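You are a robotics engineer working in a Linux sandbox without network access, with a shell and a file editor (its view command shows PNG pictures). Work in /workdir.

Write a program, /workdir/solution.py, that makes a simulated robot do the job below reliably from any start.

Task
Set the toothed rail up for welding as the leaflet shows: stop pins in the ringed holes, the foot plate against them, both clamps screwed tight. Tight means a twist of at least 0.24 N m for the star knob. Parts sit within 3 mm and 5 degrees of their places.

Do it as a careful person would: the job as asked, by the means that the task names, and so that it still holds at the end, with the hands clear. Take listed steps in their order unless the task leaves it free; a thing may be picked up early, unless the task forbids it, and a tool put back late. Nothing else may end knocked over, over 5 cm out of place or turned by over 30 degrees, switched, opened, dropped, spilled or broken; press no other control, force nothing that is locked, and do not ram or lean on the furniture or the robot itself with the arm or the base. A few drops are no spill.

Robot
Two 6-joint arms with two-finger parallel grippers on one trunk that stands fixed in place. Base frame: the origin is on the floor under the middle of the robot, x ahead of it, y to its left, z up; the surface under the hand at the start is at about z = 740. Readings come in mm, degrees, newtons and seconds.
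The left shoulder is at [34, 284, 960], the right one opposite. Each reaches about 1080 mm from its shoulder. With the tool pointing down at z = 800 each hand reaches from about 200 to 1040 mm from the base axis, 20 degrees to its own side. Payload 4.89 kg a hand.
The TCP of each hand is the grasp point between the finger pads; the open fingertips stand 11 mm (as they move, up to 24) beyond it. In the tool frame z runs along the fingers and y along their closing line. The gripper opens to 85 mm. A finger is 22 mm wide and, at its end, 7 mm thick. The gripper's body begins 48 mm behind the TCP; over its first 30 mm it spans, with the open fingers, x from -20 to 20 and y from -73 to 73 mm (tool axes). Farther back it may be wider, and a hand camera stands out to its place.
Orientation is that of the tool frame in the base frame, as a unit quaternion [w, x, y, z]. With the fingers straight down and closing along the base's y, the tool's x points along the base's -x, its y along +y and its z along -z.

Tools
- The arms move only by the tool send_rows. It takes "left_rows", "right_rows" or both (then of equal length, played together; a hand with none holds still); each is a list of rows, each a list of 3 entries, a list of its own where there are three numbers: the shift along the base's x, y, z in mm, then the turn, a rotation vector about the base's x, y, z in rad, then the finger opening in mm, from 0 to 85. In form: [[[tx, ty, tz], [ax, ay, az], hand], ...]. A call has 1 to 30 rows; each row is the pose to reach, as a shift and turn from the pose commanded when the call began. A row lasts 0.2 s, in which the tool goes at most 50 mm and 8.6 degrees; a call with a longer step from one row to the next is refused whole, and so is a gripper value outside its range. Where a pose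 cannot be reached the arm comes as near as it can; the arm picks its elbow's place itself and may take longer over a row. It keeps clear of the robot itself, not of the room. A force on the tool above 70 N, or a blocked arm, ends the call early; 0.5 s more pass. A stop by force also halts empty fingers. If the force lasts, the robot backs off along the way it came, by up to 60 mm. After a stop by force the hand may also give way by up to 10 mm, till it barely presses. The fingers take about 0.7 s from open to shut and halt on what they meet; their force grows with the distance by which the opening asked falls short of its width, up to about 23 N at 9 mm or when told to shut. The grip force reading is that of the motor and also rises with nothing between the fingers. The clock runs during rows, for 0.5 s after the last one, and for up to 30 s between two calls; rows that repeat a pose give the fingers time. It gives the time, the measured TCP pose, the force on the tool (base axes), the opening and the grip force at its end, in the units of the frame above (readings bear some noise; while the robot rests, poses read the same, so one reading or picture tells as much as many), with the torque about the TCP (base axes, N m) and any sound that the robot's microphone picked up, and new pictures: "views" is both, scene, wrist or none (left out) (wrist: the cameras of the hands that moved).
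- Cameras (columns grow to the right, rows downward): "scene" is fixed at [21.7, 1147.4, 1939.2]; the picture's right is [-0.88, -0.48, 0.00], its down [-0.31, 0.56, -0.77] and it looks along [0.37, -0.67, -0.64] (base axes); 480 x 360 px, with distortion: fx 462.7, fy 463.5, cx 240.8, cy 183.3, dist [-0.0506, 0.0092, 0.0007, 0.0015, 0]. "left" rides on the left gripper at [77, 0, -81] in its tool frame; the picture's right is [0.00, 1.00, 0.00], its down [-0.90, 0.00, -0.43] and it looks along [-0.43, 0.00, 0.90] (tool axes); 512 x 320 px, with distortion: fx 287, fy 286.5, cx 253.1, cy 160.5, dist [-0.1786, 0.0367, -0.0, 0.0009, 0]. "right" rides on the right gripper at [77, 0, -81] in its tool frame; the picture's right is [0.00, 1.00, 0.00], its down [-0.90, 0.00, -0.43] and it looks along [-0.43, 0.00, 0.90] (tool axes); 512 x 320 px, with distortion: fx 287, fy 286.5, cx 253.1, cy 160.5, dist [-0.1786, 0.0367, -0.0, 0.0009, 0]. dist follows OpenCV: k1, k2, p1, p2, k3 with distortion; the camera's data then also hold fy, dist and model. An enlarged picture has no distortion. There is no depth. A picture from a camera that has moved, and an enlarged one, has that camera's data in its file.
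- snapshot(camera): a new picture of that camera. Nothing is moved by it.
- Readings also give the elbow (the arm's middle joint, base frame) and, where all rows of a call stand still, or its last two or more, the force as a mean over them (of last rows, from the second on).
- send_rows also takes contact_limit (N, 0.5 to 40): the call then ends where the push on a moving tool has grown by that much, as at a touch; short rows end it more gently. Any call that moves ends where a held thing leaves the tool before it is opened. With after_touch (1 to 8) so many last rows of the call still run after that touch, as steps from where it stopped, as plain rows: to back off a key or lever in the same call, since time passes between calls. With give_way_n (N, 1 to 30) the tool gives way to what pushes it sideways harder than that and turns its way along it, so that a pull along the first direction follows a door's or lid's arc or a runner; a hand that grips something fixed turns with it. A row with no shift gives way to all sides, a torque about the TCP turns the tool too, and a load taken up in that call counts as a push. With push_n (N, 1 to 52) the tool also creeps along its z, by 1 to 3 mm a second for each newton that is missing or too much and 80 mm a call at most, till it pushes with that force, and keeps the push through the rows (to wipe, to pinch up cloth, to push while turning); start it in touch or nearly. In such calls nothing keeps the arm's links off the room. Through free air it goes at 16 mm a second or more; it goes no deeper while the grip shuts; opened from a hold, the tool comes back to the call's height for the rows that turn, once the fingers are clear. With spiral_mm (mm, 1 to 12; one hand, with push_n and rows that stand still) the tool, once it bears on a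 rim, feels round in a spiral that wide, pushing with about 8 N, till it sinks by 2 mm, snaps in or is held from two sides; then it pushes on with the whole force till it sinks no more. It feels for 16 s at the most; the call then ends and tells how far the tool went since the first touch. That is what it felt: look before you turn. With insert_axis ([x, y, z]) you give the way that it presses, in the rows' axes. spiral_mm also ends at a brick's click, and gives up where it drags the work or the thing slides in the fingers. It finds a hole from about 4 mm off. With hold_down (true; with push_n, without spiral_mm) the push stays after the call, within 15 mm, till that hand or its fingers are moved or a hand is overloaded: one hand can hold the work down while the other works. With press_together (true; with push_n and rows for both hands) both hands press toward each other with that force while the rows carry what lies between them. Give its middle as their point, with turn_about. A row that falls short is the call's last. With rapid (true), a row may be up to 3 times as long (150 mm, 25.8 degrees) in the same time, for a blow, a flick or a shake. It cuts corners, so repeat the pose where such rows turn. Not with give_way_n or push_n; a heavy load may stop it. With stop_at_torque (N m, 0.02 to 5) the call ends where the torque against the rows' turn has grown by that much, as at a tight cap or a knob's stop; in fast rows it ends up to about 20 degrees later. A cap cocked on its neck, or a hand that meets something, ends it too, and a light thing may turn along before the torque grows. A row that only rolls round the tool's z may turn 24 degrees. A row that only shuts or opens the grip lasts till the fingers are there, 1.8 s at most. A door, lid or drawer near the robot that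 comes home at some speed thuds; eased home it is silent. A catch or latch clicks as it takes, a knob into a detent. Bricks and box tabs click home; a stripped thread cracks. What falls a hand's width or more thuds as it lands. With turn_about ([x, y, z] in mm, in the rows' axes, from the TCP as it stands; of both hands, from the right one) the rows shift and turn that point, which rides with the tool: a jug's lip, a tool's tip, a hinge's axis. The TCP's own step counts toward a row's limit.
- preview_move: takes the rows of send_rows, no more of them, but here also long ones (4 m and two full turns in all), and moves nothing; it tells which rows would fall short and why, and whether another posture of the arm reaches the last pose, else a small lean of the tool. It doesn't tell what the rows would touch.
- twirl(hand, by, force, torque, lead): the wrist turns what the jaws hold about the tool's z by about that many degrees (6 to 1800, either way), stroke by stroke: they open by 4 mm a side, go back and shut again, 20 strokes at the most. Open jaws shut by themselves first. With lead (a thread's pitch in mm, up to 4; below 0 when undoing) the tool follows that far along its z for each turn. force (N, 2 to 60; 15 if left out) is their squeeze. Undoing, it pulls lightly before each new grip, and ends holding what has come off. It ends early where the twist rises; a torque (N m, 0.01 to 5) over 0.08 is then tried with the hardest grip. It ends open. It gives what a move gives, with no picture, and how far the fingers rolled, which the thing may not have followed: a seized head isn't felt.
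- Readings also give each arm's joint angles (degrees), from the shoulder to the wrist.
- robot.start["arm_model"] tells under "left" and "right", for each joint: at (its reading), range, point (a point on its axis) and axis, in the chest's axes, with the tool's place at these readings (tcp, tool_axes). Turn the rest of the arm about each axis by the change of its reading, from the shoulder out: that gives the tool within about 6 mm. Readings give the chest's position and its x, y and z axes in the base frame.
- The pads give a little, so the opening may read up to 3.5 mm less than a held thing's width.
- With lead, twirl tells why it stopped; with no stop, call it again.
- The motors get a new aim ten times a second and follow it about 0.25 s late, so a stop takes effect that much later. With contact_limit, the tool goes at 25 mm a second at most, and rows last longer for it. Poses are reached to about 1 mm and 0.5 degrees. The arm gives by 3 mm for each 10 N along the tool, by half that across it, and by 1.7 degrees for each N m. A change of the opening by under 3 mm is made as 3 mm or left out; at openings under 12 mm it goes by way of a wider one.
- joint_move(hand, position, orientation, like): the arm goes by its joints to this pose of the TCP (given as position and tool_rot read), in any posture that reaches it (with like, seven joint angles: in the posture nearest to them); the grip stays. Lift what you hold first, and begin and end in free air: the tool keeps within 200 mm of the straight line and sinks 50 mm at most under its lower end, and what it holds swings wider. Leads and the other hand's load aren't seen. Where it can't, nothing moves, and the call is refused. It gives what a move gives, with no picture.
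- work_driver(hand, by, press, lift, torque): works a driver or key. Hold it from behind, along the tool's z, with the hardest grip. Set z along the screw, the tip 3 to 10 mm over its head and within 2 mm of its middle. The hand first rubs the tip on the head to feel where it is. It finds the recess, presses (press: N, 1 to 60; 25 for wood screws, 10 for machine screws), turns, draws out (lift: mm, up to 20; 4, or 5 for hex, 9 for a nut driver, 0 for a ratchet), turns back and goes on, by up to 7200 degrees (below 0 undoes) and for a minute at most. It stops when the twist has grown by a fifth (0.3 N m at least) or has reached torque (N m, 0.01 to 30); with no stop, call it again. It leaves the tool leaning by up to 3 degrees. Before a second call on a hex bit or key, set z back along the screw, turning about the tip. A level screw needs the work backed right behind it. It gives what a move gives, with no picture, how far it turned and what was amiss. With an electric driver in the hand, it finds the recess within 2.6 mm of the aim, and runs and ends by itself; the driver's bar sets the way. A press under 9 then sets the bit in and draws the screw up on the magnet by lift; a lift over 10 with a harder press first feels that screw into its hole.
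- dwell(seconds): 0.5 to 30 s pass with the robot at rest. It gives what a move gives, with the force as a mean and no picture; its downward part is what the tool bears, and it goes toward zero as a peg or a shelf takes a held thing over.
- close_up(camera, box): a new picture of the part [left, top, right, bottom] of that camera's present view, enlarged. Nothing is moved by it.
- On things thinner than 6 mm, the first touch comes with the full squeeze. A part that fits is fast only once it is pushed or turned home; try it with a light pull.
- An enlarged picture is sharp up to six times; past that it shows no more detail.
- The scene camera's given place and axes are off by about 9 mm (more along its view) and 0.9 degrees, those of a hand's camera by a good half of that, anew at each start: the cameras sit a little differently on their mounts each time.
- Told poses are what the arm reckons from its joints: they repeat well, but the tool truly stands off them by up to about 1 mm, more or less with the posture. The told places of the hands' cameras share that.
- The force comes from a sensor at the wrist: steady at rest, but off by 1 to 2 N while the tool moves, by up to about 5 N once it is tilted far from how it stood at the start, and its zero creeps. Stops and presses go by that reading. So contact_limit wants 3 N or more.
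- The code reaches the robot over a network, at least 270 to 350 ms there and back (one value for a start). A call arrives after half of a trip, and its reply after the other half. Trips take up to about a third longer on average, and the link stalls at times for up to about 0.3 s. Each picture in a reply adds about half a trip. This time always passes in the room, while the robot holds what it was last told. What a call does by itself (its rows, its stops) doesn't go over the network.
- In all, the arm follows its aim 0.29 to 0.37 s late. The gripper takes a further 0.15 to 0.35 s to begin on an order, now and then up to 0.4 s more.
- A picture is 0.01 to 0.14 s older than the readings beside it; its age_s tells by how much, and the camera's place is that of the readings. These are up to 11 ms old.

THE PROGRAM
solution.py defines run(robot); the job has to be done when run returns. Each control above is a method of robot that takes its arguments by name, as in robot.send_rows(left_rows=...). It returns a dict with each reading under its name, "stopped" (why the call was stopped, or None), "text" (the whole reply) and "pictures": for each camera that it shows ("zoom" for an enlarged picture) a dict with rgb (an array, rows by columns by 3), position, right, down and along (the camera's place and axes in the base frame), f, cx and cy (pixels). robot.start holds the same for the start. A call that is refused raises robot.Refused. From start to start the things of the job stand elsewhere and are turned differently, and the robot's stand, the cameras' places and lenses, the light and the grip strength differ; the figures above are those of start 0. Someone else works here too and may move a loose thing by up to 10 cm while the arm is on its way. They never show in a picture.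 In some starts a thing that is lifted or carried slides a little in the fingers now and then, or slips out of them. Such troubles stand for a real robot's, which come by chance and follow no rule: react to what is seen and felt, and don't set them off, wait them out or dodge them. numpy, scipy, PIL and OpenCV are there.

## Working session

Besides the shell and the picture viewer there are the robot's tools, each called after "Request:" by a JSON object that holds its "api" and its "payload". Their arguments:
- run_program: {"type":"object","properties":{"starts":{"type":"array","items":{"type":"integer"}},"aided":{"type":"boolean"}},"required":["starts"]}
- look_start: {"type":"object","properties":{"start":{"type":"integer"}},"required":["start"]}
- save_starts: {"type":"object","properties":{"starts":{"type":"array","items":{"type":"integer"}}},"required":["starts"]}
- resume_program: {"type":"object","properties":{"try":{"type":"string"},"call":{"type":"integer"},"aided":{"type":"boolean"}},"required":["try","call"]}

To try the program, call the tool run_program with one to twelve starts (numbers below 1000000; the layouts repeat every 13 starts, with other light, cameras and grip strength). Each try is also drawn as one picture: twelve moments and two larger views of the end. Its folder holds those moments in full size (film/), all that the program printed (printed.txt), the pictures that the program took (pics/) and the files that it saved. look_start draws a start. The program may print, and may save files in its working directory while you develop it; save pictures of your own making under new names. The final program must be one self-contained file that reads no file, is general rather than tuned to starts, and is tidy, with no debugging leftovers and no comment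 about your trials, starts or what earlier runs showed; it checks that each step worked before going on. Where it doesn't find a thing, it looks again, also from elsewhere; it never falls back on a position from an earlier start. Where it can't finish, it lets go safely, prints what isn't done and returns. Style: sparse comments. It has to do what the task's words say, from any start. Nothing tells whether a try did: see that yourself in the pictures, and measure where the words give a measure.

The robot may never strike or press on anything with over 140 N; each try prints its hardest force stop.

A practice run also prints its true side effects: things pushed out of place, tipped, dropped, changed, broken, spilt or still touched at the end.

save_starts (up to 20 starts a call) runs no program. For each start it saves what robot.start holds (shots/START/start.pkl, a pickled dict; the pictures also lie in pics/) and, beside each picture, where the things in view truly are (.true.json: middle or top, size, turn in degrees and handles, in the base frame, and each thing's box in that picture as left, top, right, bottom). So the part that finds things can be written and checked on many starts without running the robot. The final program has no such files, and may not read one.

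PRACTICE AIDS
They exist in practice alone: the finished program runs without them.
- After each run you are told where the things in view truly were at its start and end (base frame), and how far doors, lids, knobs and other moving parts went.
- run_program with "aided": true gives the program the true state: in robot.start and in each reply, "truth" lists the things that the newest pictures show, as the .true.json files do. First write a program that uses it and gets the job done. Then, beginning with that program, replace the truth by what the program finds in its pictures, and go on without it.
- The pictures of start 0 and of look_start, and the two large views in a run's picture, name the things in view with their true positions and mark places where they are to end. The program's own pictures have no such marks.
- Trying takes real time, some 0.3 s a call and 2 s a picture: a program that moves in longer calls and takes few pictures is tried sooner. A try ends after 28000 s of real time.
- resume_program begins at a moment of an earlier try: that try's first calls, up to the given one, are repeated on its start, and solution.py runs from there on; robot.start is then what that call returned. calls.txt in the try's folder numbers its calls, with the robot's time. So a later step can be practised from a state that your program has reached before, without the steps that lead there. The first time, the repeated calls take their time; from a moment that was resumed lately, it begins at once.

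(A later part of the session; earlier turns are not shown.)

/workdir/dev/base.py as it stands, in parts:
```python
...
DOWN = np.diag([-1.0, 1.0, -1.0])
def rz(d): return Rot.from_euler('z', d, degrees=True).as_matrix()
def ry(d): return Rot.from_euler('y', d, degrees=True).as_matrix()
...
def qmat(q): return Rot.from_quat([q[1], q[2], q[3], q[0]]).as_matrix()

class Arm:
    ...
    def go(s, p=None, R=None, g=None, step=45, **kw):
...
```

View /tmp/a.png

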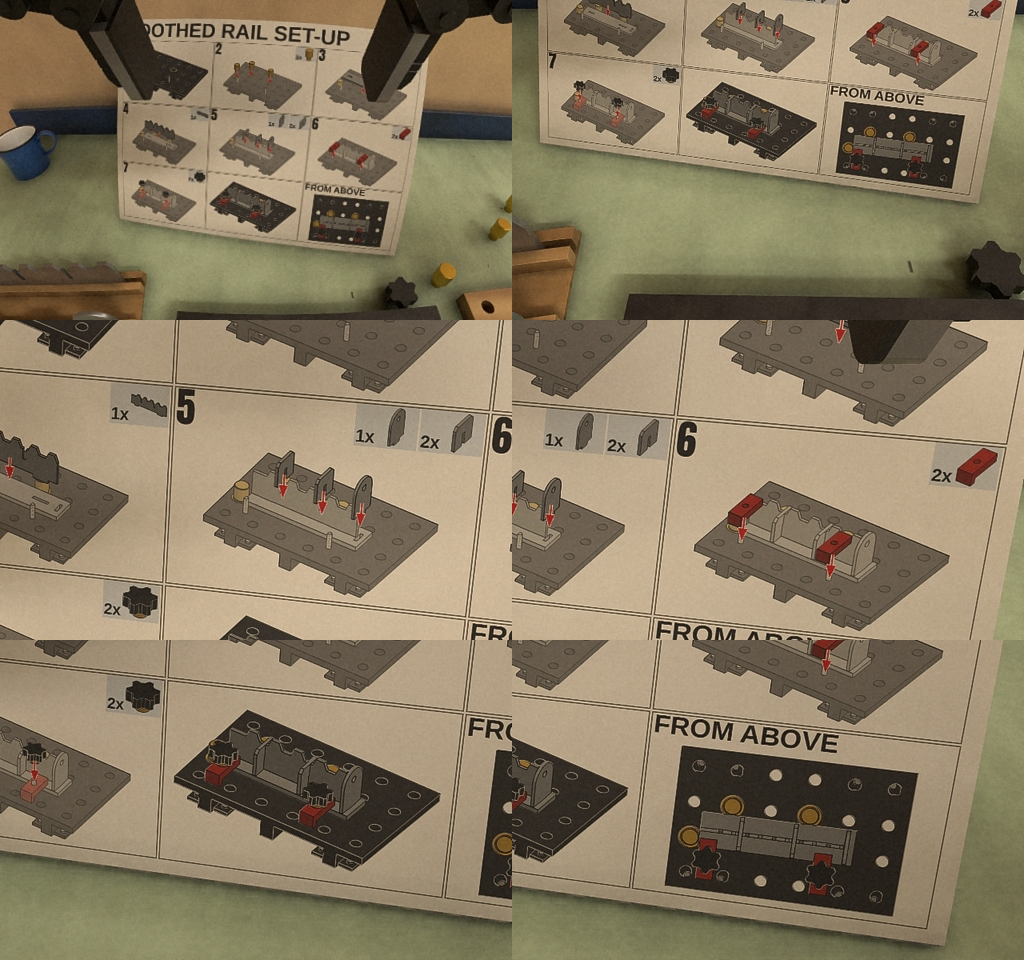

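```bash
cd /workdir && cat >> dev/base.py <<'E'

def proj(pic, P):
    P = np.atleast_2d(P) - pic['position']
    z = P @ pic['along']; x = P @ pic['right'] / z; y = P @ pic['down'] / z
    if 'dist' in pic:
        k1, k2, p1, p2, k3 = pic['dist']; r2 = x * x + y * y; k = 1 + k1 * r2 + k2 * r2 * r2
        x, y = x * k + 2 * p1 * x * y + p2 * (r2 + 2 * x * x), y * k + p1 * (r2 + 2 * y * y) + 2 * p2 * x * y
    return np.stack([pic['cx'] + pic['f'] * x, pic['cy'] + pic.get('fy', pic['f']) * y], 1)

def save(name, pic):
    pickle.dump(pic, open(name + '.pkl', 'wb'))

def aim(arm, T, dist, yaw=0, pitch=0, up=0):
    """camera looks at T from dist; tool pitched forward by pitch"""
    R = rz(yaw) @ ry(-pitch) @ DOWN
    a = R @ ry(up) @ np.array([-0.43, 0, 0.903])
    return arm.go(np.array(T) - a * dist - R @ np.array([77, 0, -81.0]), R, views='wrist')

def zoom(robot, cam, pic, T, half, name):
    u, v = proj(pic, np.array(T, float))[0]
    o = robot.close_up(camera=cam, box=[max(0, u - half), max(0, v - half * .625), min(512, u + half), min(320, v + half * .625)])
    save(name, o['pictures']['zoom'])
E
cat > dev/e1.py <<'E'
def run(robot):
    L, R = Arm(robot, 'left'), Arm(robot, 'right')
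    R.go([600, -400, 1050])
    o = L.go([790, 110, 1085], rz(-8) @ ry(-35) @ DOWN, views='wrist')
    pic = o['pictures']['left']; save('leaf', pic)
    c = np.array([1008, 81, 873.]); ex = rz(-8) @ np.array([0, -1, 0.]); ey = rz(-8) @ np.array([0.62, 0, 0.78])
    k = 0
    for j in (1, 0, -1):
        for i in (-1, 0, 1):
            k += 1
            zoom(robot, 'left', pic, c + ex * i * 128 + ey * (j * 92 - 12), 62, f'leaf{k}')
    L.go([650, 300, 1050], DOWN)
    o = aim(L, [631, 294, 760], 230, 0, -25); pic = o['pictures']['left']; save('foot', pic)
    zoom(robot, 'left', pic, [631, 294, 760], 135, 'foot1')
    o = aim(L, [780, 338, 780], 260, 8, 30); pic = o['pictures']['left']; save('hold', pic)
    zoom(robot, 'left', pic, [780, 338, 780], 135, 'hold1')
    o = aim(L, [780, 338, 780], 260, 8, -25); pic = o['pictures']['left']; save('holdt', pic)
    zoom(robot, 'left', pic, [780, 338, 780], 135, 'hold2')
    L.go([650, 400, 1050], DOWN)
    o = aim(R, [626, -254, 750], 230, 111, 25); pic = o['pictures']['right']; save('cl', pic)
    zoom(robot, 'right', pic, [626, -254, 750], 70, 'cl1')
    R.go([600, -400, 1000], DOWN)
    o = aim(R, [662, -427, 750], 230, 0, 35); pic = o['pictures']['right']; save('kn', pic)
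    zoom(robot, 'right', pic, [662, -427, 750], 45, 'kn1')
    o = aim(R, [837, -164, 759], 230, 0, 35); pic = o['pictures']['right']; save('pn', pic)
    zoom(robot, 'right', pic, [837, -164, 759], 45, 'pn1')
    o = aim(R, [740, 40, 770], 330, 0, -10); pic = o['pictures']['right']; save('fx', pic)
    zoom(robot, 'right', pic, [740, 40, 770], 160, 'fx1')
E
cat dev/base.py dev/e1.py > solution.py
cat > dev/mk.py <<'E'
import sys,pickle,cv2,numpy as np
def load(f):
    if f.endswith('.png'): return cv2.imread(f)
    return pickle.load(open(f,'rb'))['rgb'][:,:,::-1]
cols=int(sys.argv[1]); rot=int(sys.argv[2]); sc=float(sys.argv[3])
ims=[load(f) for f in sys.argv[4:]]
if rot: ims=[cv2.rotate(i,cv2.ROTATE_180) for i in ims]
H=max(i.shape[0] for i in ims);W=max(i.shape[1] for i in ims)
ims=[cv2.copyMakeBorder(i,0,H-i.shape[0],0,W-i.shape[1],0) for i in ims]
while len(ims)%cols: ims.append(np.zeros_like(ims[0]))
m=np.vstack([np.hstack(ims[i:i+cols]) for i in range(0,len(ims),cols)])
cv2.imwrite('/tmp/a.png',cv2.resize(m,None,fx=sc,fy=sc,interpolation=cv2.INTER_CUBIC if sc>1 else cv2.INTER_AREA))
E
```

```text
(no output)
```

Request:
{"api": "run_program", "payload": {"starts": [8]}}

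```text
start 8: the program ran to its end; ended at 39 s after 28 calls; force stops 0; side effects: none; picture: runs/003_start8/film.png
truly, at the start (base frame, mm): stop pin middle [837.0, -164.0, 759.0], turned 116.0 degrees; stop pin middle [905.0, -302.0, 759.0], turned -72.0 degrees; stop pin middle [960.0, -374.0, 759.0], turned 72.0 degrees; slotted foot plate middle [631.0, 294.0, 756.0], turned -90.0 degrees; toothed plate middle [818.0, 345.0, 776.0], turned -82.0 degrees; notched rib middle [743.0, 415.0, 767.0], turned -82.0 degrees; notched rib middle [755.0, 334.0, 767.0], turned -82.0 degrees; round-topped end plate middle [767.0, 253.0, 781.0], turned -82.0 degrees; strap clamp middle [615.0, -226.0, 750.0], turned -69.0 degrees; strap clamp middle [637.0, -282.0, 750.0], turned -69.0 degrees; star knob middle [819.0, -99.0, 752.0], turned 25.0 degrees; star knob middle [662.0, -427.0, 752.0], turned 174.0 degrees; batten middle [646.0, -247.0, 744.0], turned -69.0 degrees; pin block middle [788.0, -270.0, 751.0], turned -90.0 degrees; plate rest middle [631.0, 297.0, 746.0], turned -90.0 degrees; plate holder middle [787.0, 338.0, 751.0], turned -82.0 degrees
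truly, at the end (base frame, mm): stop pin middle [837.0, -164.0, 759.0], turned 116.0 degrees; stop pin middle [905.0, -302.0, 759.0], turned -72.0 degrees; stop pin middle [960.0, -374.0, 759.0], turned 72.0 degrees; slotted foot plate middle [631.0, 294.0, 756.0], turned -90.0 degrees; toothed plate middle [818.0, 345.0, 776.0], turned -82.0 degrees; notched rib middle [743.0, 415.0, 767.0], turned -82.0 degrees; notched rib middle [755.0, 334.0, 767.0], turned -82.0 degrees; round-topped end plate middle [767.0, 253.0, 781.0], turned -82.0 degrees; strap clamp middle [615.0, -226.0, 750.0], turned -69.0 degrees; strap clamp middle [637.0, -282.0, 750.0], turned -69.0 degrees; star knob middle [819.0, -99.0, 752.0], turned 25.0 degrees; plate rest middle [631.0, 297.0, 746.0], turned -90.0 degrees; plate holder middle [787.0, 338.0, 751.0], turned -82.0 degrees; leaflet middle [1008.0, 81.0, 873.0], turned -98.0 degrees; batten middle [646.0, -247.0, 744.0], turned -69.0 degrees; pin block middle [788.0, -270.0, 751.0], turned -90.0 degrees
```

```bash
cd /workdir/runs/003_start8; ls; python3 ../../dev/mk.py 3 1 1.2 leaf[1-9].pkl; cp /tmp/a.png /tmp/b.png;  python3 ../../dev/mk.py 3 1 1.2 foot1.pkl hold1.pkl hold2.pkl cl1.pkl kn1.pkl pn1.pkl fx1.pkl fx.pkl holdt.pkl
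```

```text
calls.txt
cl.pkl
cl1.pkl
film
film.png
foot.pkl
foot1.pkl
fx.pkl
fx1.pkl
hold.pkl
hold1.pkl
hold2.pkl
holdt.pkl
kn.pkl
kn1.pkl
leaf.pkl
leaf1.pkl
leaf2.pkl
leaf3.pkl
leaf4.pkl
leaf5.pkl
leaf6.pkl
leaf7.pkl
leaf8.pkl
leaf9.pkl
pics
pn.pkl
pn1.pkl
printed.txt
solution.py
```

View /tmp/b.png

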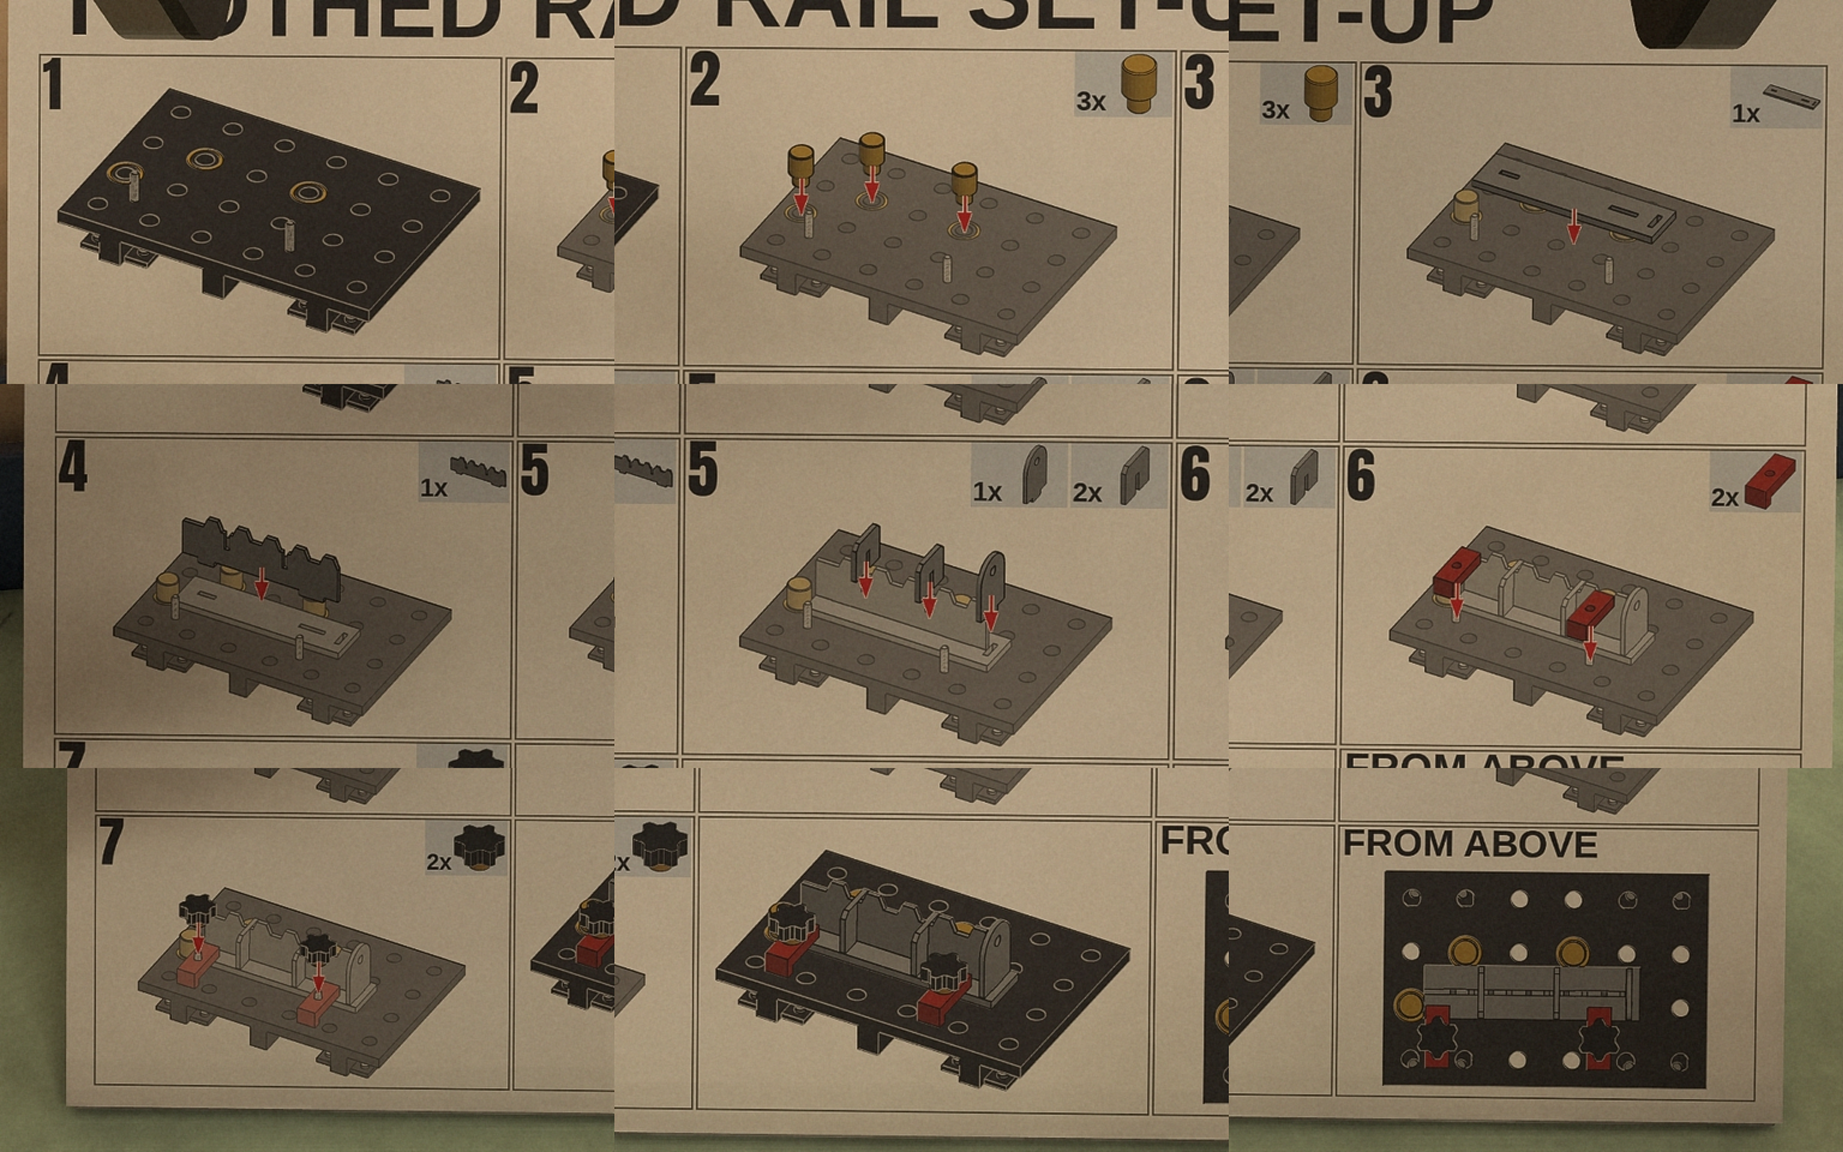

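View /tmp/a.png

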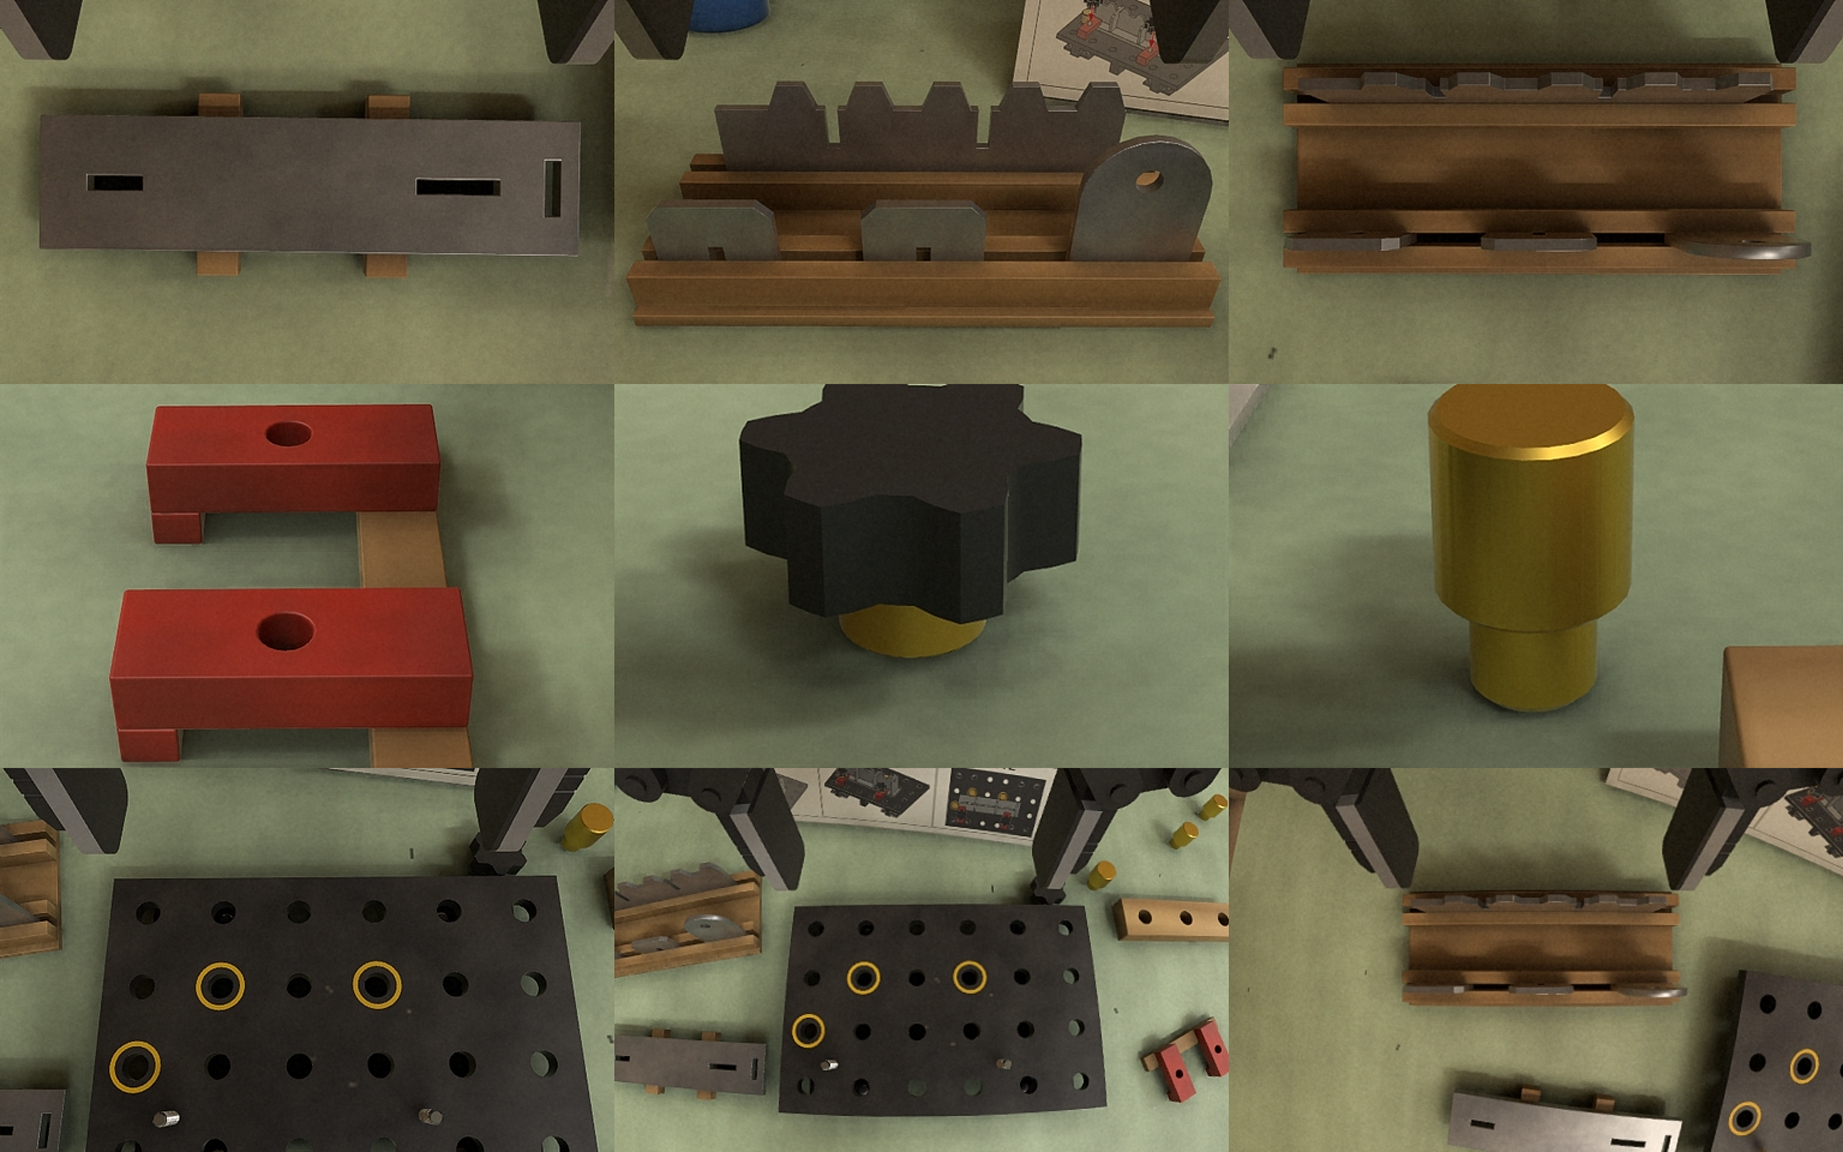

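```bash
cd /workdir; cat > /tmp/mm.py <<'E'
import sys; sys.path.insert(0,'dev')
from base import *
np.set_printoptions(precision=3,suppress=True,linewidth=200)
for s in range(13):
    d=pickle.load(open(f'shots/{s}/start.pkl','rb'))
    for n in ('left','right'):
        p=d['pictures'][n]; R=qmat(d[n+'_tool_rot']); C=np.stack([p['right'],p['down'],p['along']],1)
        print(s,n,R.T@(p['position']-d[n+'_position']),Rot.from_matrix(R.T@C).as_euler('xyz',degrees=True),p['f'],p['fy'],p['cx'],p['cy'],p['dist'])
E
python3 /tmp/mm.py
cat > dev/e1.py <<'E'
def run(robot):
    L, R = Arm(robot, 'left'), Arm(robot, 'right')
    F = np.array([715, 20, 770.])
    data = []
    for A, other, park in ((L, R, [550, -450, 1050]), (R, L, [550, 450, 1050])):
        other.go([other.p[0], other.p[1], 1050]); other.go(park, DOWN)
        sg = 1 if A is L else -1
        for yaw, pitch, dist in ((0, 0, 330), (0, -25, 260), (-60, -10, 260), (-120, -10, 260), (-60, 10, 280), (0, 15, 280), (60, -10, 260), (120, -15, 260), (0, -10, 200)):
            o = aim(A, F, dist, yaw, pitch, up=6)
            o = robot.snapshot(camera=A.n)
            data.append((A.n, {k: v for k, v in o.items()}, dict(A.o, pictures=None), A.p.copy(), A.R.copy()))
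            print(A.n, yaw, pitch, A.mp - A.p, np.degrees(Rot.from_matrix(A.mR @ A.R.T).as_rotvec()), A.o[A.n + '_joint angles'])
    print(o['text'], list(o))
    pickle.dump(data, open('cal.pkl', 'wb'))
E
cat dev/base.py dev/e1.py > solution.py
```

```text
0 left [ 76.898   1.154 -81.5  ] [-25.517  -0.036  90.18 ] 287.0 286.5 253.1 160.5 [-0.179  0.037 -0.     0.001  0.   ]
0 right [ 77.802  -0.944 -81.7  ] [-25.473  -0.036  90.171] 287.0 286.5 253.1 160.5 [-0.179  0.037 -0.     0.001  0.   ]
1 left [ 75.963   0.5   -81.348] [-25.562   0.034  90.029] 287.0 286.5 253.1 160.5 [-0.179  0.037 -0.     0.001  0.   ]
1 right [ 77.9   0.1 -81.7] [-25.499   0.065  89.982] 287.0 286.5 253.1 160.5 [-0.179  0.037 -0.     0.001  0.   ]
2 left [ 77.4  -0.6 -81.6] [-25.44   -0.076  89.999] 287.0 286.5 253.1 160.5 [-0.179  0.037 -0.     0.001  0.   ]
2 right [ 76.1   0.1 -81.9] [-25.491  -0.05   90.005] 287.0 286.5 253.1 160.5 [-0.179  0.037 -0.     0.001  0.   ]
3 left [ 76.7  -0.9 -81.4] [-25.473   0.023  90.034] 287.0 286.5 253.1 160.5 [-0.179  0.037 -0.     0.001  0.   ]
3 right [ 76.4   1.1 -81.8] [-25.455   0.012  90.039] 287.0 286.5 253.1 160.5 [-0.179  0.037 -0.     0.001  0.   ]
4 left [ 77.427   0.7   -81.591] [-25.582  -0.045  89.905] 287.0 286.5 253.1 160.5 [-0.179  0.037 -0.     0.001  0.   ]
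4 right [ 77.102  -0.846 -81.6  ] [-25.514  -0.077  90.012] 287.0 286.5 253.1 160.5 [-0.179  0.037 -0.     0.001  0.   ]
5 left [ 76.1   0.5 -81.5] [-25.52   -0.081  89.988] 287.0 286.5 253.1 160.5 [-0.179  0.037 -0.     0.001  0.   ]
5 right [ 77.936   0.    -81.956] [-25.461  -0.075  89.948] 287.0 286.5 253.1 160.5 [-0.179  0.037 -0.     0.001  0.   ]
6 left [ 76.802   0.746 -81.3  ] [-25.504  -0.045  89.95 ] 287.0 286.5 253.1 160.5 [-0.179  0.037 -0.     0.001  0.   ]
6 right [ 77.5    -0.092 -81.5  ] [-25.563  -0.115  89.94 ] 287.0 286.5 253.1 160.5 [-0.179  0.037 -0.     0.001  0.   ]
7 left [ 76.3  -0.7 -81.3] [-25.466  -0.018  89.959] 287.0 286.5 253.1 160.5 [-0.179  0.037 -0.     0.001  0.   ]
7 right [ 76.7     0.737 -81.602] [-25.517  -0.045  89.973] 287.0 286.5 253.1 160.5 [-0.179  0.037 -0.     0.001  0.   ]
8 left [ 77.4   0.3 -81.4] [-25.455  -0.126  90.016] 287.0 286.5 253.1 160.5 [-0.179  0.037 -0.     0.001  0.   ]
8 right [ 77.   -0.5 -81.4] [-25.486  -0.097  90.067] 287.0 286.5 253.1 160.5 [-0.179  0.037 -0.     0.001  0.   ]
9 left [ 77.502  -0.745 -81.3  ] [-25.468   0.047  89.989] 287.0 286.5 253.1 160.5 [-0.179  0.037 -0.     0.001  0.   ]
9 right [ 76.036   0.226 -81.753] [-25.46    0.099  89.978] 287.0 286.5 253.1 160.5 [-0.179  0.037 -0.     0.001  0.   ]
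10 left [ 75.8  -0.2 -81.5] [-25.479  -0.007  89.93 ] 287.0 286.5 253.1 160.5 [-0.179  0.037 -0.     0.001  0.   ]
10 right [ 77.234   0.964 -81.861] [-25.469   0.087  89.953] 287.0 286.5 253.1 160.5 [-0.179  0.037 -0.     0.001  0.   ]
11 left [ 77.701  -0.645 -81.5  ] [-25.55    0.017  90.069] 287.0 286.5 253.1 160.5 [-0.179  0.037 -0.     0.001  0.   ]
11 right [ 75.7   0.4 -81.7] [-25.499   0.017  90.05 ] 287.0 286.5 253.1 160.5 [-0.179  0.037 -0.     0.001  0.   ]
12 left [ 76.137  -0.963 -81.751] [-25.549   0.019  89.949] 287.0 286.5 253.1 160.5 [-0.179  0.037 -0.     0.001  0.   ]
12 right [ 76.6   1.1 -81.4] [-25.589  -0.004  89.955] 287.0 286.5 253.1 160.5 [-0.179  0.037 -0.     0.001  0.   ]
```

Request:
{"api": "run_program", "payload": {"starts": [8]}}

```text
start 8: the program ran to its end; ended at 70 s after 40 calls; force stops 0; side effects: none; picture: runs/004_start8/film.png
truly, at the start (base frame, mm): stop pin middle [837.0, -164.0, 759.0], turned 116.0 degrees; stop pin middle [905.0, -302.0, 759.0], turned -72.0 degrees; stop pin middle [960.0, -374.0, 759.0], turned 72.0 degrees; slotted foot plate middle [631.0, 294.0, 756.0], turned -90.0 degrees; toothed plate middle [818.0, 345.0, 776.0], turned -82.0 degrees; notched rib middle [743.0, 415.0, 767.0], turned -82.0 degrees; notched rib middle [755.0, 334.0, 767.0], turned -82.0 degrees; round-topped end plate middle [767.0, 253.0, 781.0], turned -82.0 degrees; strap clamp middle [615.0, -226.0, 750.0], turned -69.0 degrees; strap clamp middle [637.0, -282.0, 750.0], turned -69.0 degrees; star knob middle [819.0, -99.0, 752.0], turned 25.0 degrees; star knob middle [662.0, -427.0, 752.0], turned 174.0 degrees; batten middle [646.0, -247.0, 744.0], turned -69.0 degrees; pin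 block middle [788.0, -270.0, 751.0], turned -90.0 degrees; plate rest middle [631.0, 297.0, 746.0], turned -90.0 degrees; plate holder middle [787.0, 338.0, 751.0], turned -82.0 degrees
truly, at the end (base frame, mm): stop pin middle [837.0, -164.0, 759.0], turned 116.0 degrees; stop pin middle [905.0, -302.0, 759.0], turned -72.0 degrees; stop pin middle [960.0, -374.0, 759.0], turned 72.0 degrees; slotted foot plate middle [631.0, 294.0, 756.0], turned -90.0 degrees; toothed plate middle [818.0, 345.0, 776.0], turned -82.0 degrees; notched rib middle [743.0, 415.0, 767.0], turned -82.0 degrees; notched rib middle [755.0, 334.0, 767.0], turned -82.0 degrees; round-topped end plate middle [767.0, 253.0, 781.0], turned -82.0 degrees; strap clamp middle [615.0, -226.0, 750.0], turned -69.0 degrees; star knob middle [819.0, -99.0, 752.0], turned 25.0 degrees; star knob middle [662.0, -427.0, 752.0], turned 174.0 degrees; leaflet middle [1008.0, 81.0, 873.0], turned -98.0 degrees; batten middle [646.0, -247.0, 744.0], turned -69.0 degrees; plate rest middle [631.0, 297.0, 746.0], turned -90.0 degrees; pin block middle [788.0, -270.0, 751.0], turned -90.0 degrees; plate holder middle [787.0, 338.0, 751.0], turned -82.0 degrees
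left 0 0 [ 0.17422018 -0.6         0.00983146] [0.22918251 0.22918251 0.        ] [22.4, 34.8, 0.0, 65.0, 99.6, 90.1, 22.4]
left 0 -25 [-12.24295541   0.6          8.32554127] [-0.13674618 -3.43676423 -0.08711693] [18.0, 71.2, 0.0, 4.9, 55.6, 83.3, 16.8]
left -60 -10 [-12.70488769   0.1629484    8.43906032] [-3.05486778 -1.48874484  0.06147203] [23.8, 45.2, 0.0, 54.8, 94.5, 93.7, -36.0]
left -120 -10 [-12.59511231   0.8629484    8.93906032] [-2.71633565  1.8157354  -0.02188483] [25.3, 39.6, 0.0, 66.0, 106.0, 96.7, -94.8]
left -60 10 [-12.67588045   0.36220941   9.47310328] [-3.00446809 -1.66091584 -0.05327946] [16.1, 27.7, 0.0, 86.5, 123.8, 80.7, -43.3]
left 0 15 [-12.87006493   0.4          9.41851501] [-0.09869475 -3.30278983 -0.1286215 ] [26.4, 26.3, 0.0, 92.4, 135.2, 97.9, 25.2]
left 60 -10 [-13.00488769   0.6370516    9.53906032] [ 2.71368707 -1.80865021  0.03521147] [18.0, 38.7, 0.0, 67.1, 104.6, 83.3, 78.0]
left 120 -15 [-12.71235926   0.86936346   9.01750911] [2.84933505 1.71567644 0.31761174] [17.3, 30.7, 0.0, 84.0, 123.3, 82.1, 138.2]
left 0 -10 [-13.0762952    0.7          8.73166279] [-0.1142078  -3.34785167  0.00999189] [20.1, 48.3, 0.0, 57.7, 99.8, 87.6, 20.0]
right 0 0 [ 0.07422018 -1.         -0.19016854] [0. 0. 0.] [25.1, 37.9, 0.0, 60.0, 97.9, 90.0, 25.1]
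right 0 -25 [-23.64295541  -0.6         18.32554127] [ 0.11190956 -6.35787646 -0.02480975] [21.0, 71.9, 0.0, 1.9, 56.4, 83.3, 20.0]
right -60 -10 [-23.40488769  -1.1370516   17.83906032] [-5.32253176 -3.35823883  0.07659162] [22.2, 40.0, 0.0, 63.5, 103.3, 86.3, 82.1]
right -120 -10 [-23.49511231  -0.5370516   18.03906032] [-5.47486842  3.12607599  0.1560132 ] [23.2, 36.2, 0.0, 70.8, 110.0, 87.7, 143.1]
right -60 10 [-23.87588045  -1.03779059  17.77310328] [-5.47117741 -3.17248886 -0.11960447] [33.4, 43.0, 0.0, 57.4, 99.5, 106.3, 93.7]
right 0 15 [-23.67006493  -1.4         18.31851501] [ 0.12864318 -6.09146466 -0.09871138] [30.5, 27.3, 0.0, 90.4, 136.2, 100.5, 28.9]
right 60 -10 [-23.90488769  -0.8629484   18.23906032] [ 5.35421795 -2.93448057  0.04714321] [26.2, 45.4, 0.0, 53.3, 95.5, 92.0, -33.8]
right 120 -15 [-24.21235926  -0.73063654  18.51750911] [ 5.37632368  3.01526112 -0.06467026] [30.1, 41.9, 0.0, 61.1, 103.0, 98.8, -89.8]
right 0 -10 [-23.7762952   -0.5         18.63166279] [-0.01999247 -6.1014836  -0.22851496] [23.4, 48.3, 0.0, 56.9, 101.6, 88.5, 23.6]
taken ['stopped', 'text', 'taken', 'pictures']
```

```bash
cd /workdir/runs/004*; cat printed.txt; python3 -c "
import pickle,cv2,numpy as np
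d=pickle.load(open('cal.pkl','rb'))
im=[x[1]['pictures'][x[0]]['rgb'][:,:,::-1] for x in d[:9]]
cv2.imwrite('/tmp/a.png',np.vstack([np.hstack(im[i:i+3]) for i in (0,3,6)]))"
```

```text
left 0 0 [ 0.17422018 -0.6         0.00983146] [0.22918251 0.22918251 0.        ] [22.4, 34.8, 0.0, 65.0, 99.6, 90.1, 22.4]
left 0 -25 [-12.24295541   0.6          8.32554127] [-0.13674618 -3.43676423 -0.08711693] [18.0, 71.2, 0.0, 4.9, 55.6, 83.3, 16.8]
left -60 -10 [-12.70488769   0.1629484    8.43906032] [-3.05486778 -1.48874484  0.06147203] [23.8, 45.2, 0.0, 54.8, 94.5, 93.7, -36.0]
left -120 -10 [-12.59511231   0.8629484    8.93906032] [-2.71633565  1.8157354  -0.02188483] [25.3, 39.6, 0.0, 66.0, 106.0, 96.7, -94.8]
left -60 10 [-12.67588045   0.36220941   9.47310328] [-3.00446809 -1.66091584 -0.05327946] [16.1, 27.7, 0.0, 86.5, 123.8, 80.7, -43.3]
left 0 15 [-12.87006493   0.4          9.41851501] [-0.09869475 -3.30278983 -0.1286215 ] [26.4, 26.3, 0.0, 92.4, 135.2, 97.9, 25.2]
left 60 -10 [-13.00488769   0.6370516    9.53906032] [ 2.71368707 -1.80865021  0.03521147] [18.0, 38.7, 0.0, 67.1, 104.6, 83.3, 78.0]
left 120 -15 [-12.71235926   0.86936346   9.01750911] [2.84933505 1.71567644 0.31761174] [17.3, 30.7, 0.0, 84.0, 123.3, 82.1, 138.2]
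left 0 -10 [-13.0762952    0.7          8.73166279] [-0.1142078  -3.34785167  0.00999189] [20.1, 48.3, 0.0, 57.7, 99.8, 87.6, 20.0]
right 0 0 [ 0.07422018 -1.         -0.19016854] [0. 0. 0.] [25.1, 37.9, 0.0, 60.0, 97.9, 90.0, 25.1]
right 0 -25 [-23.64295541  -0.6         18.32554127] [ 0.11190956 -6.35787646 -0.02480975] [21.0, 71.9, 0.0, 1.9, 56.4, 83.3, 20.0]
right -60 -10 [-23.40488769  -1.1370516   17.83906032] [-5.32253176 -3.35823883  0.07659162] [22.2, 40.0, 0.0, 63.5, 103.3, 86.3, 82.1]
right -120 -10 [-23.49511231  -0.5370516   18.03906032] [-5.47486842  3.12607599  0.1560132 ] [23.2, 36.2, 0.0, 70.8, 110.0, 87.7, 143.1]
right -60 10 [-23.87588045  -1.03779059  17.77310328] [-5.47117741 -3.17248886 -0.11960447] [33.4, 43.0, 0.0, 57.4, 99.5, 106.3, 93.7]
right 0 15 [-23.67006493  -1.4         18.31851501] [ 0.12864318 -6.09146466 -0.09871138] [30.5, 27.3, 0.0, 90.4, 136.2, 100.5, 28.9]
right 60 -10 [-23.90488769  -0.8629484   18.23906032] [ 5.35421795 -2.93448057  0.04714321] [26.2, 45.4, 0.0, 53.3, 95.5, 92.0, -33.8]
right 120 -15 [-24.21235926  -0.73063654  18.51750911] [ 5.37632368  3.01526112 -0.06467026] [30.1, 41.9, 0.0, 61.1, 103.0, 98.8, -89.8]
right 0 -10 [-23.7762952   -0.5         18.63166279] [-0.01999247 -6.1014836  -0.22851496] [23.4, 48.3, 0.0, 56.9, 101.6, 88.5, 23.6]
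taken ['stopped', 'text', 'taken', 'pictures']
```

View /tmp/a.png

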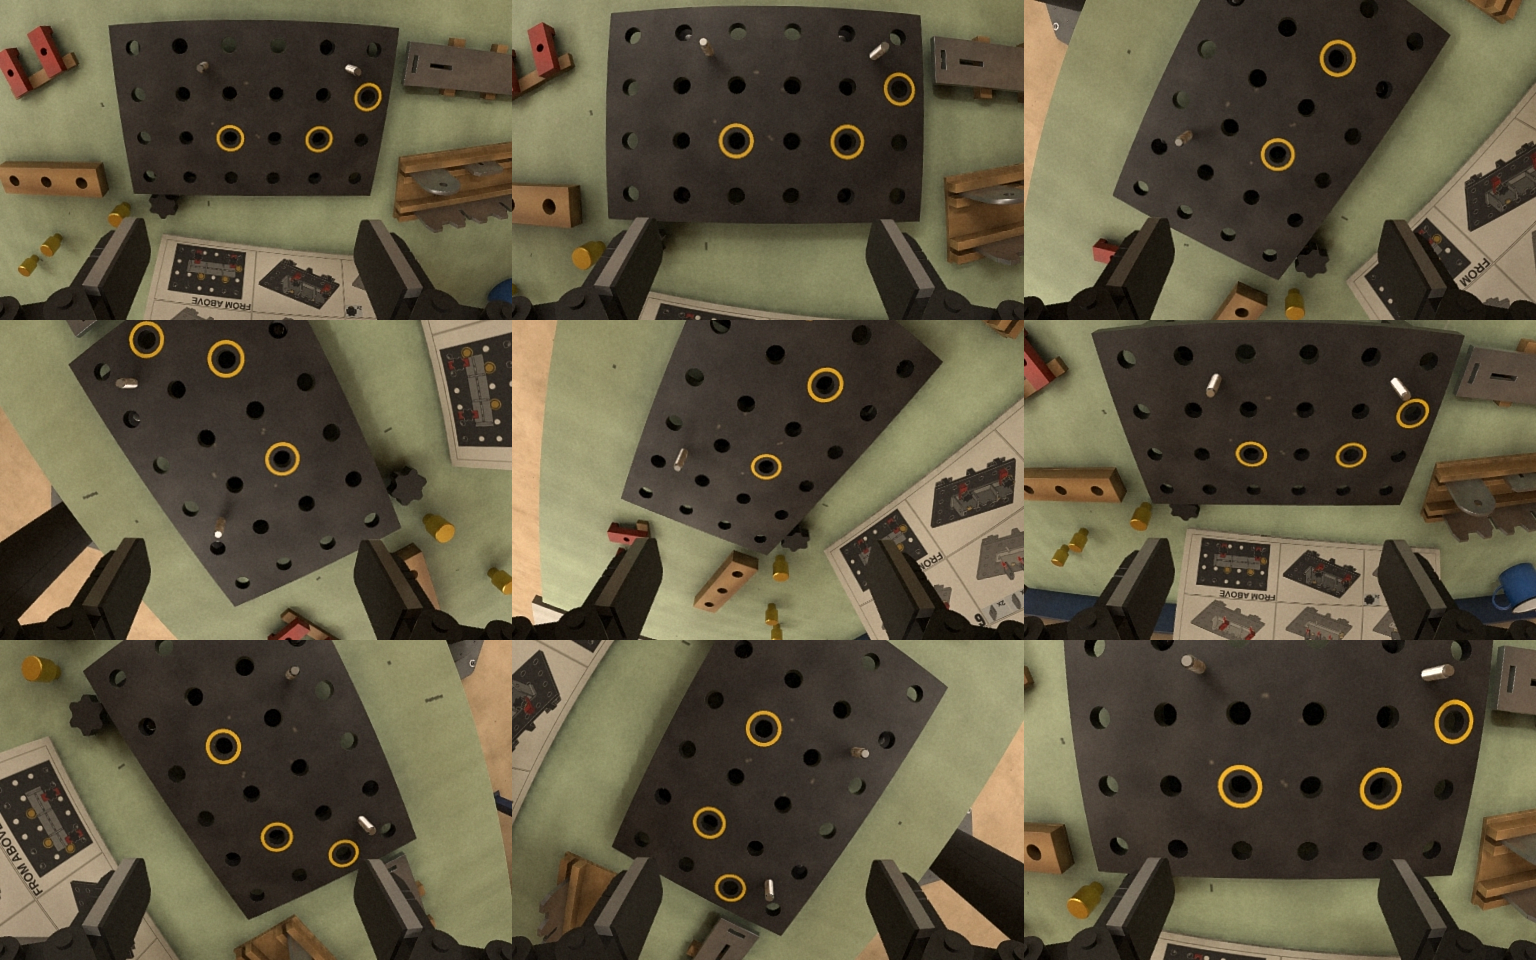

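```bash
cd /workdir; cat > /tmp/mm.py <<'E'
import sys; sys.path.insert(0,'dev')
from base import *
np.set_printoptions(precision=2,suppress=True,linewidth=200)
d=pickle.load(open('runs/004_start8/cal.pkl','rb'))
for n,o,a,p0,R0 in d:
    p=o['pictures'][n]; R=qmat(a[n+'_tool_rot']); C=np.stack([p['right'],p['down'],p['along']],1)
    off=R.T@(p['position']-a[n+'_position'])
    print(n,off,R@(off-[77,0,-81.5]),Rot.from_matrix(R.T@C).as_euler('xyz',degrees=True))
print(d[1][2]['text'])
E
python3 /tmp/mm.py; cat runs/004_start8/calls.txt | head -8
```

```text
left [ 77.92   1.12 -81.09] [-0.93  1.13 -0.41] [-25.68  -0.36  90.04]
left [ 78.21   0.49 -81.46] [-1.14  0.49  0.4 ] [-25.47  -0.16  90.08]
left [ 77.87  -0.36 -81.88] [-0.72  0.53  0.48] [-25.62  -0.02  89.96]
left [ 76.99  -0.67 -81.32] [-0.57  0.34 -0.17] [-25.71   0.01  90.08]
left [ 77.35  -0.15 -81.7 ] [-0.32  0.27  0.12] [-25.44  -0.21  90.21]
left [ 77.47   0.39 -81.35] [-0.4   0.39 -0.3 ] [-25.49  -0.07  90.03]
left [ 76.06   0.76 -81.43] [-0.2   1.18 -0.18] [-25.3   -0.07  90.12]
left [ 76.27   0.55 -81.35] [-0.82  0.31 -0.29] [-25.46   0.18  90.16]
left [ 77.65   0.23 -81.35] [-0.66  0.23 -0.07] [-25.43  -0.11  89.9 ]
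right [ 77.   -0.8 -81.7] [ 0.  -0.8  0.2] [-25.49  -0.09  90.07]
right [ 76.38  -0.81 -81.88] [ 0.71 -0.81  0.16] [-25.4   -0.13  90.12]
right [ 76.36  -0.15 -81.63] [ 0.19 -0.64  0.09] [-25.63  -0.13  90.  ]
right [ 75.97   0.38 -81.97] [-0.19 -1.11  0.41] [-25.56  -0.03  89.96]
right [ 76.12  -0.24 -82.  ] [ 0.14 -0.73  0.73] [-25.57  -0.05  90.11]
right [ 76.76  -0.55 -81.37] [ 0.27 -0.55 -0.03] [-25.51  -0.14  89.95]
right [ 77.71  -0.42 -81.41] [ 0.01 -0.83 -0.04] [-25.5   -0.03  90.06]
right [ 77.61   0.61 -81.34] [-0.22 -0.85 -0.06] [-25.45   0.03  90.13]
right [ 76.91  -1.3  -81.46] [ 0.08 -1.3  -0.05] [-25.43  -0.11  89.86]
clock: 8.1
left_position: [763.4, 20.6, 931.2]
left_tool_rot: [-0.187, 0.001, 0.982, -0.001]
left_contact_force: [0.5, -0.4, -1.0]
left_wrist_torque: [0.04, 0.11, -0.05]
left_gripper_width: 85.2
left_gripper_force: 0.1
left_joint angles: [18.0, 71.2, 0.0, 4.9, 55.6, 83.3, 16.8]
left_elbow: [440.0, 289.0, 1096.9]
left hand out of reach, approached as far as the arm can: row 4 (row 4: joint 3 at its end (1 is at the shoulder); short by 16.0 mm and 3.0 degrees)
right_position: [550.6, -449.9, 1050.0]
right_tool_rot: [0.0, 0.0, 1.0, 0.0]
right_contact_force: [0.5, -0.1, -0.3]
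right_wrist_torque: [0.02, 0.07, 0.01]
right_gripper_width: 85.2
right_gripper_force: 0.1
right_joint angles: [-19.3, -1.1, 0.0, 104.9, 103.8, 90.0, -19.3]
right_elbow: [54.1, -410.9, 1384.9]
left joints allow a turn about the tool's z of: [190.0, -150.0]
chest position: [0.2, 0.4, 960.0]
chest axes: [[1.0, 0.0, -0.0002], [0.0, 1.0, -0.0001], [0.0002, 0.0001, 1.0]]
1 1.6 s send_rows
2 3.5 s send_rows
3 5.7 s send_rows
4 6.1 s snapshot
5 8.1 s send_rows
6 8.5 s snapshot
7 11.2 s send_rows
8 11.6 s snapshot
```

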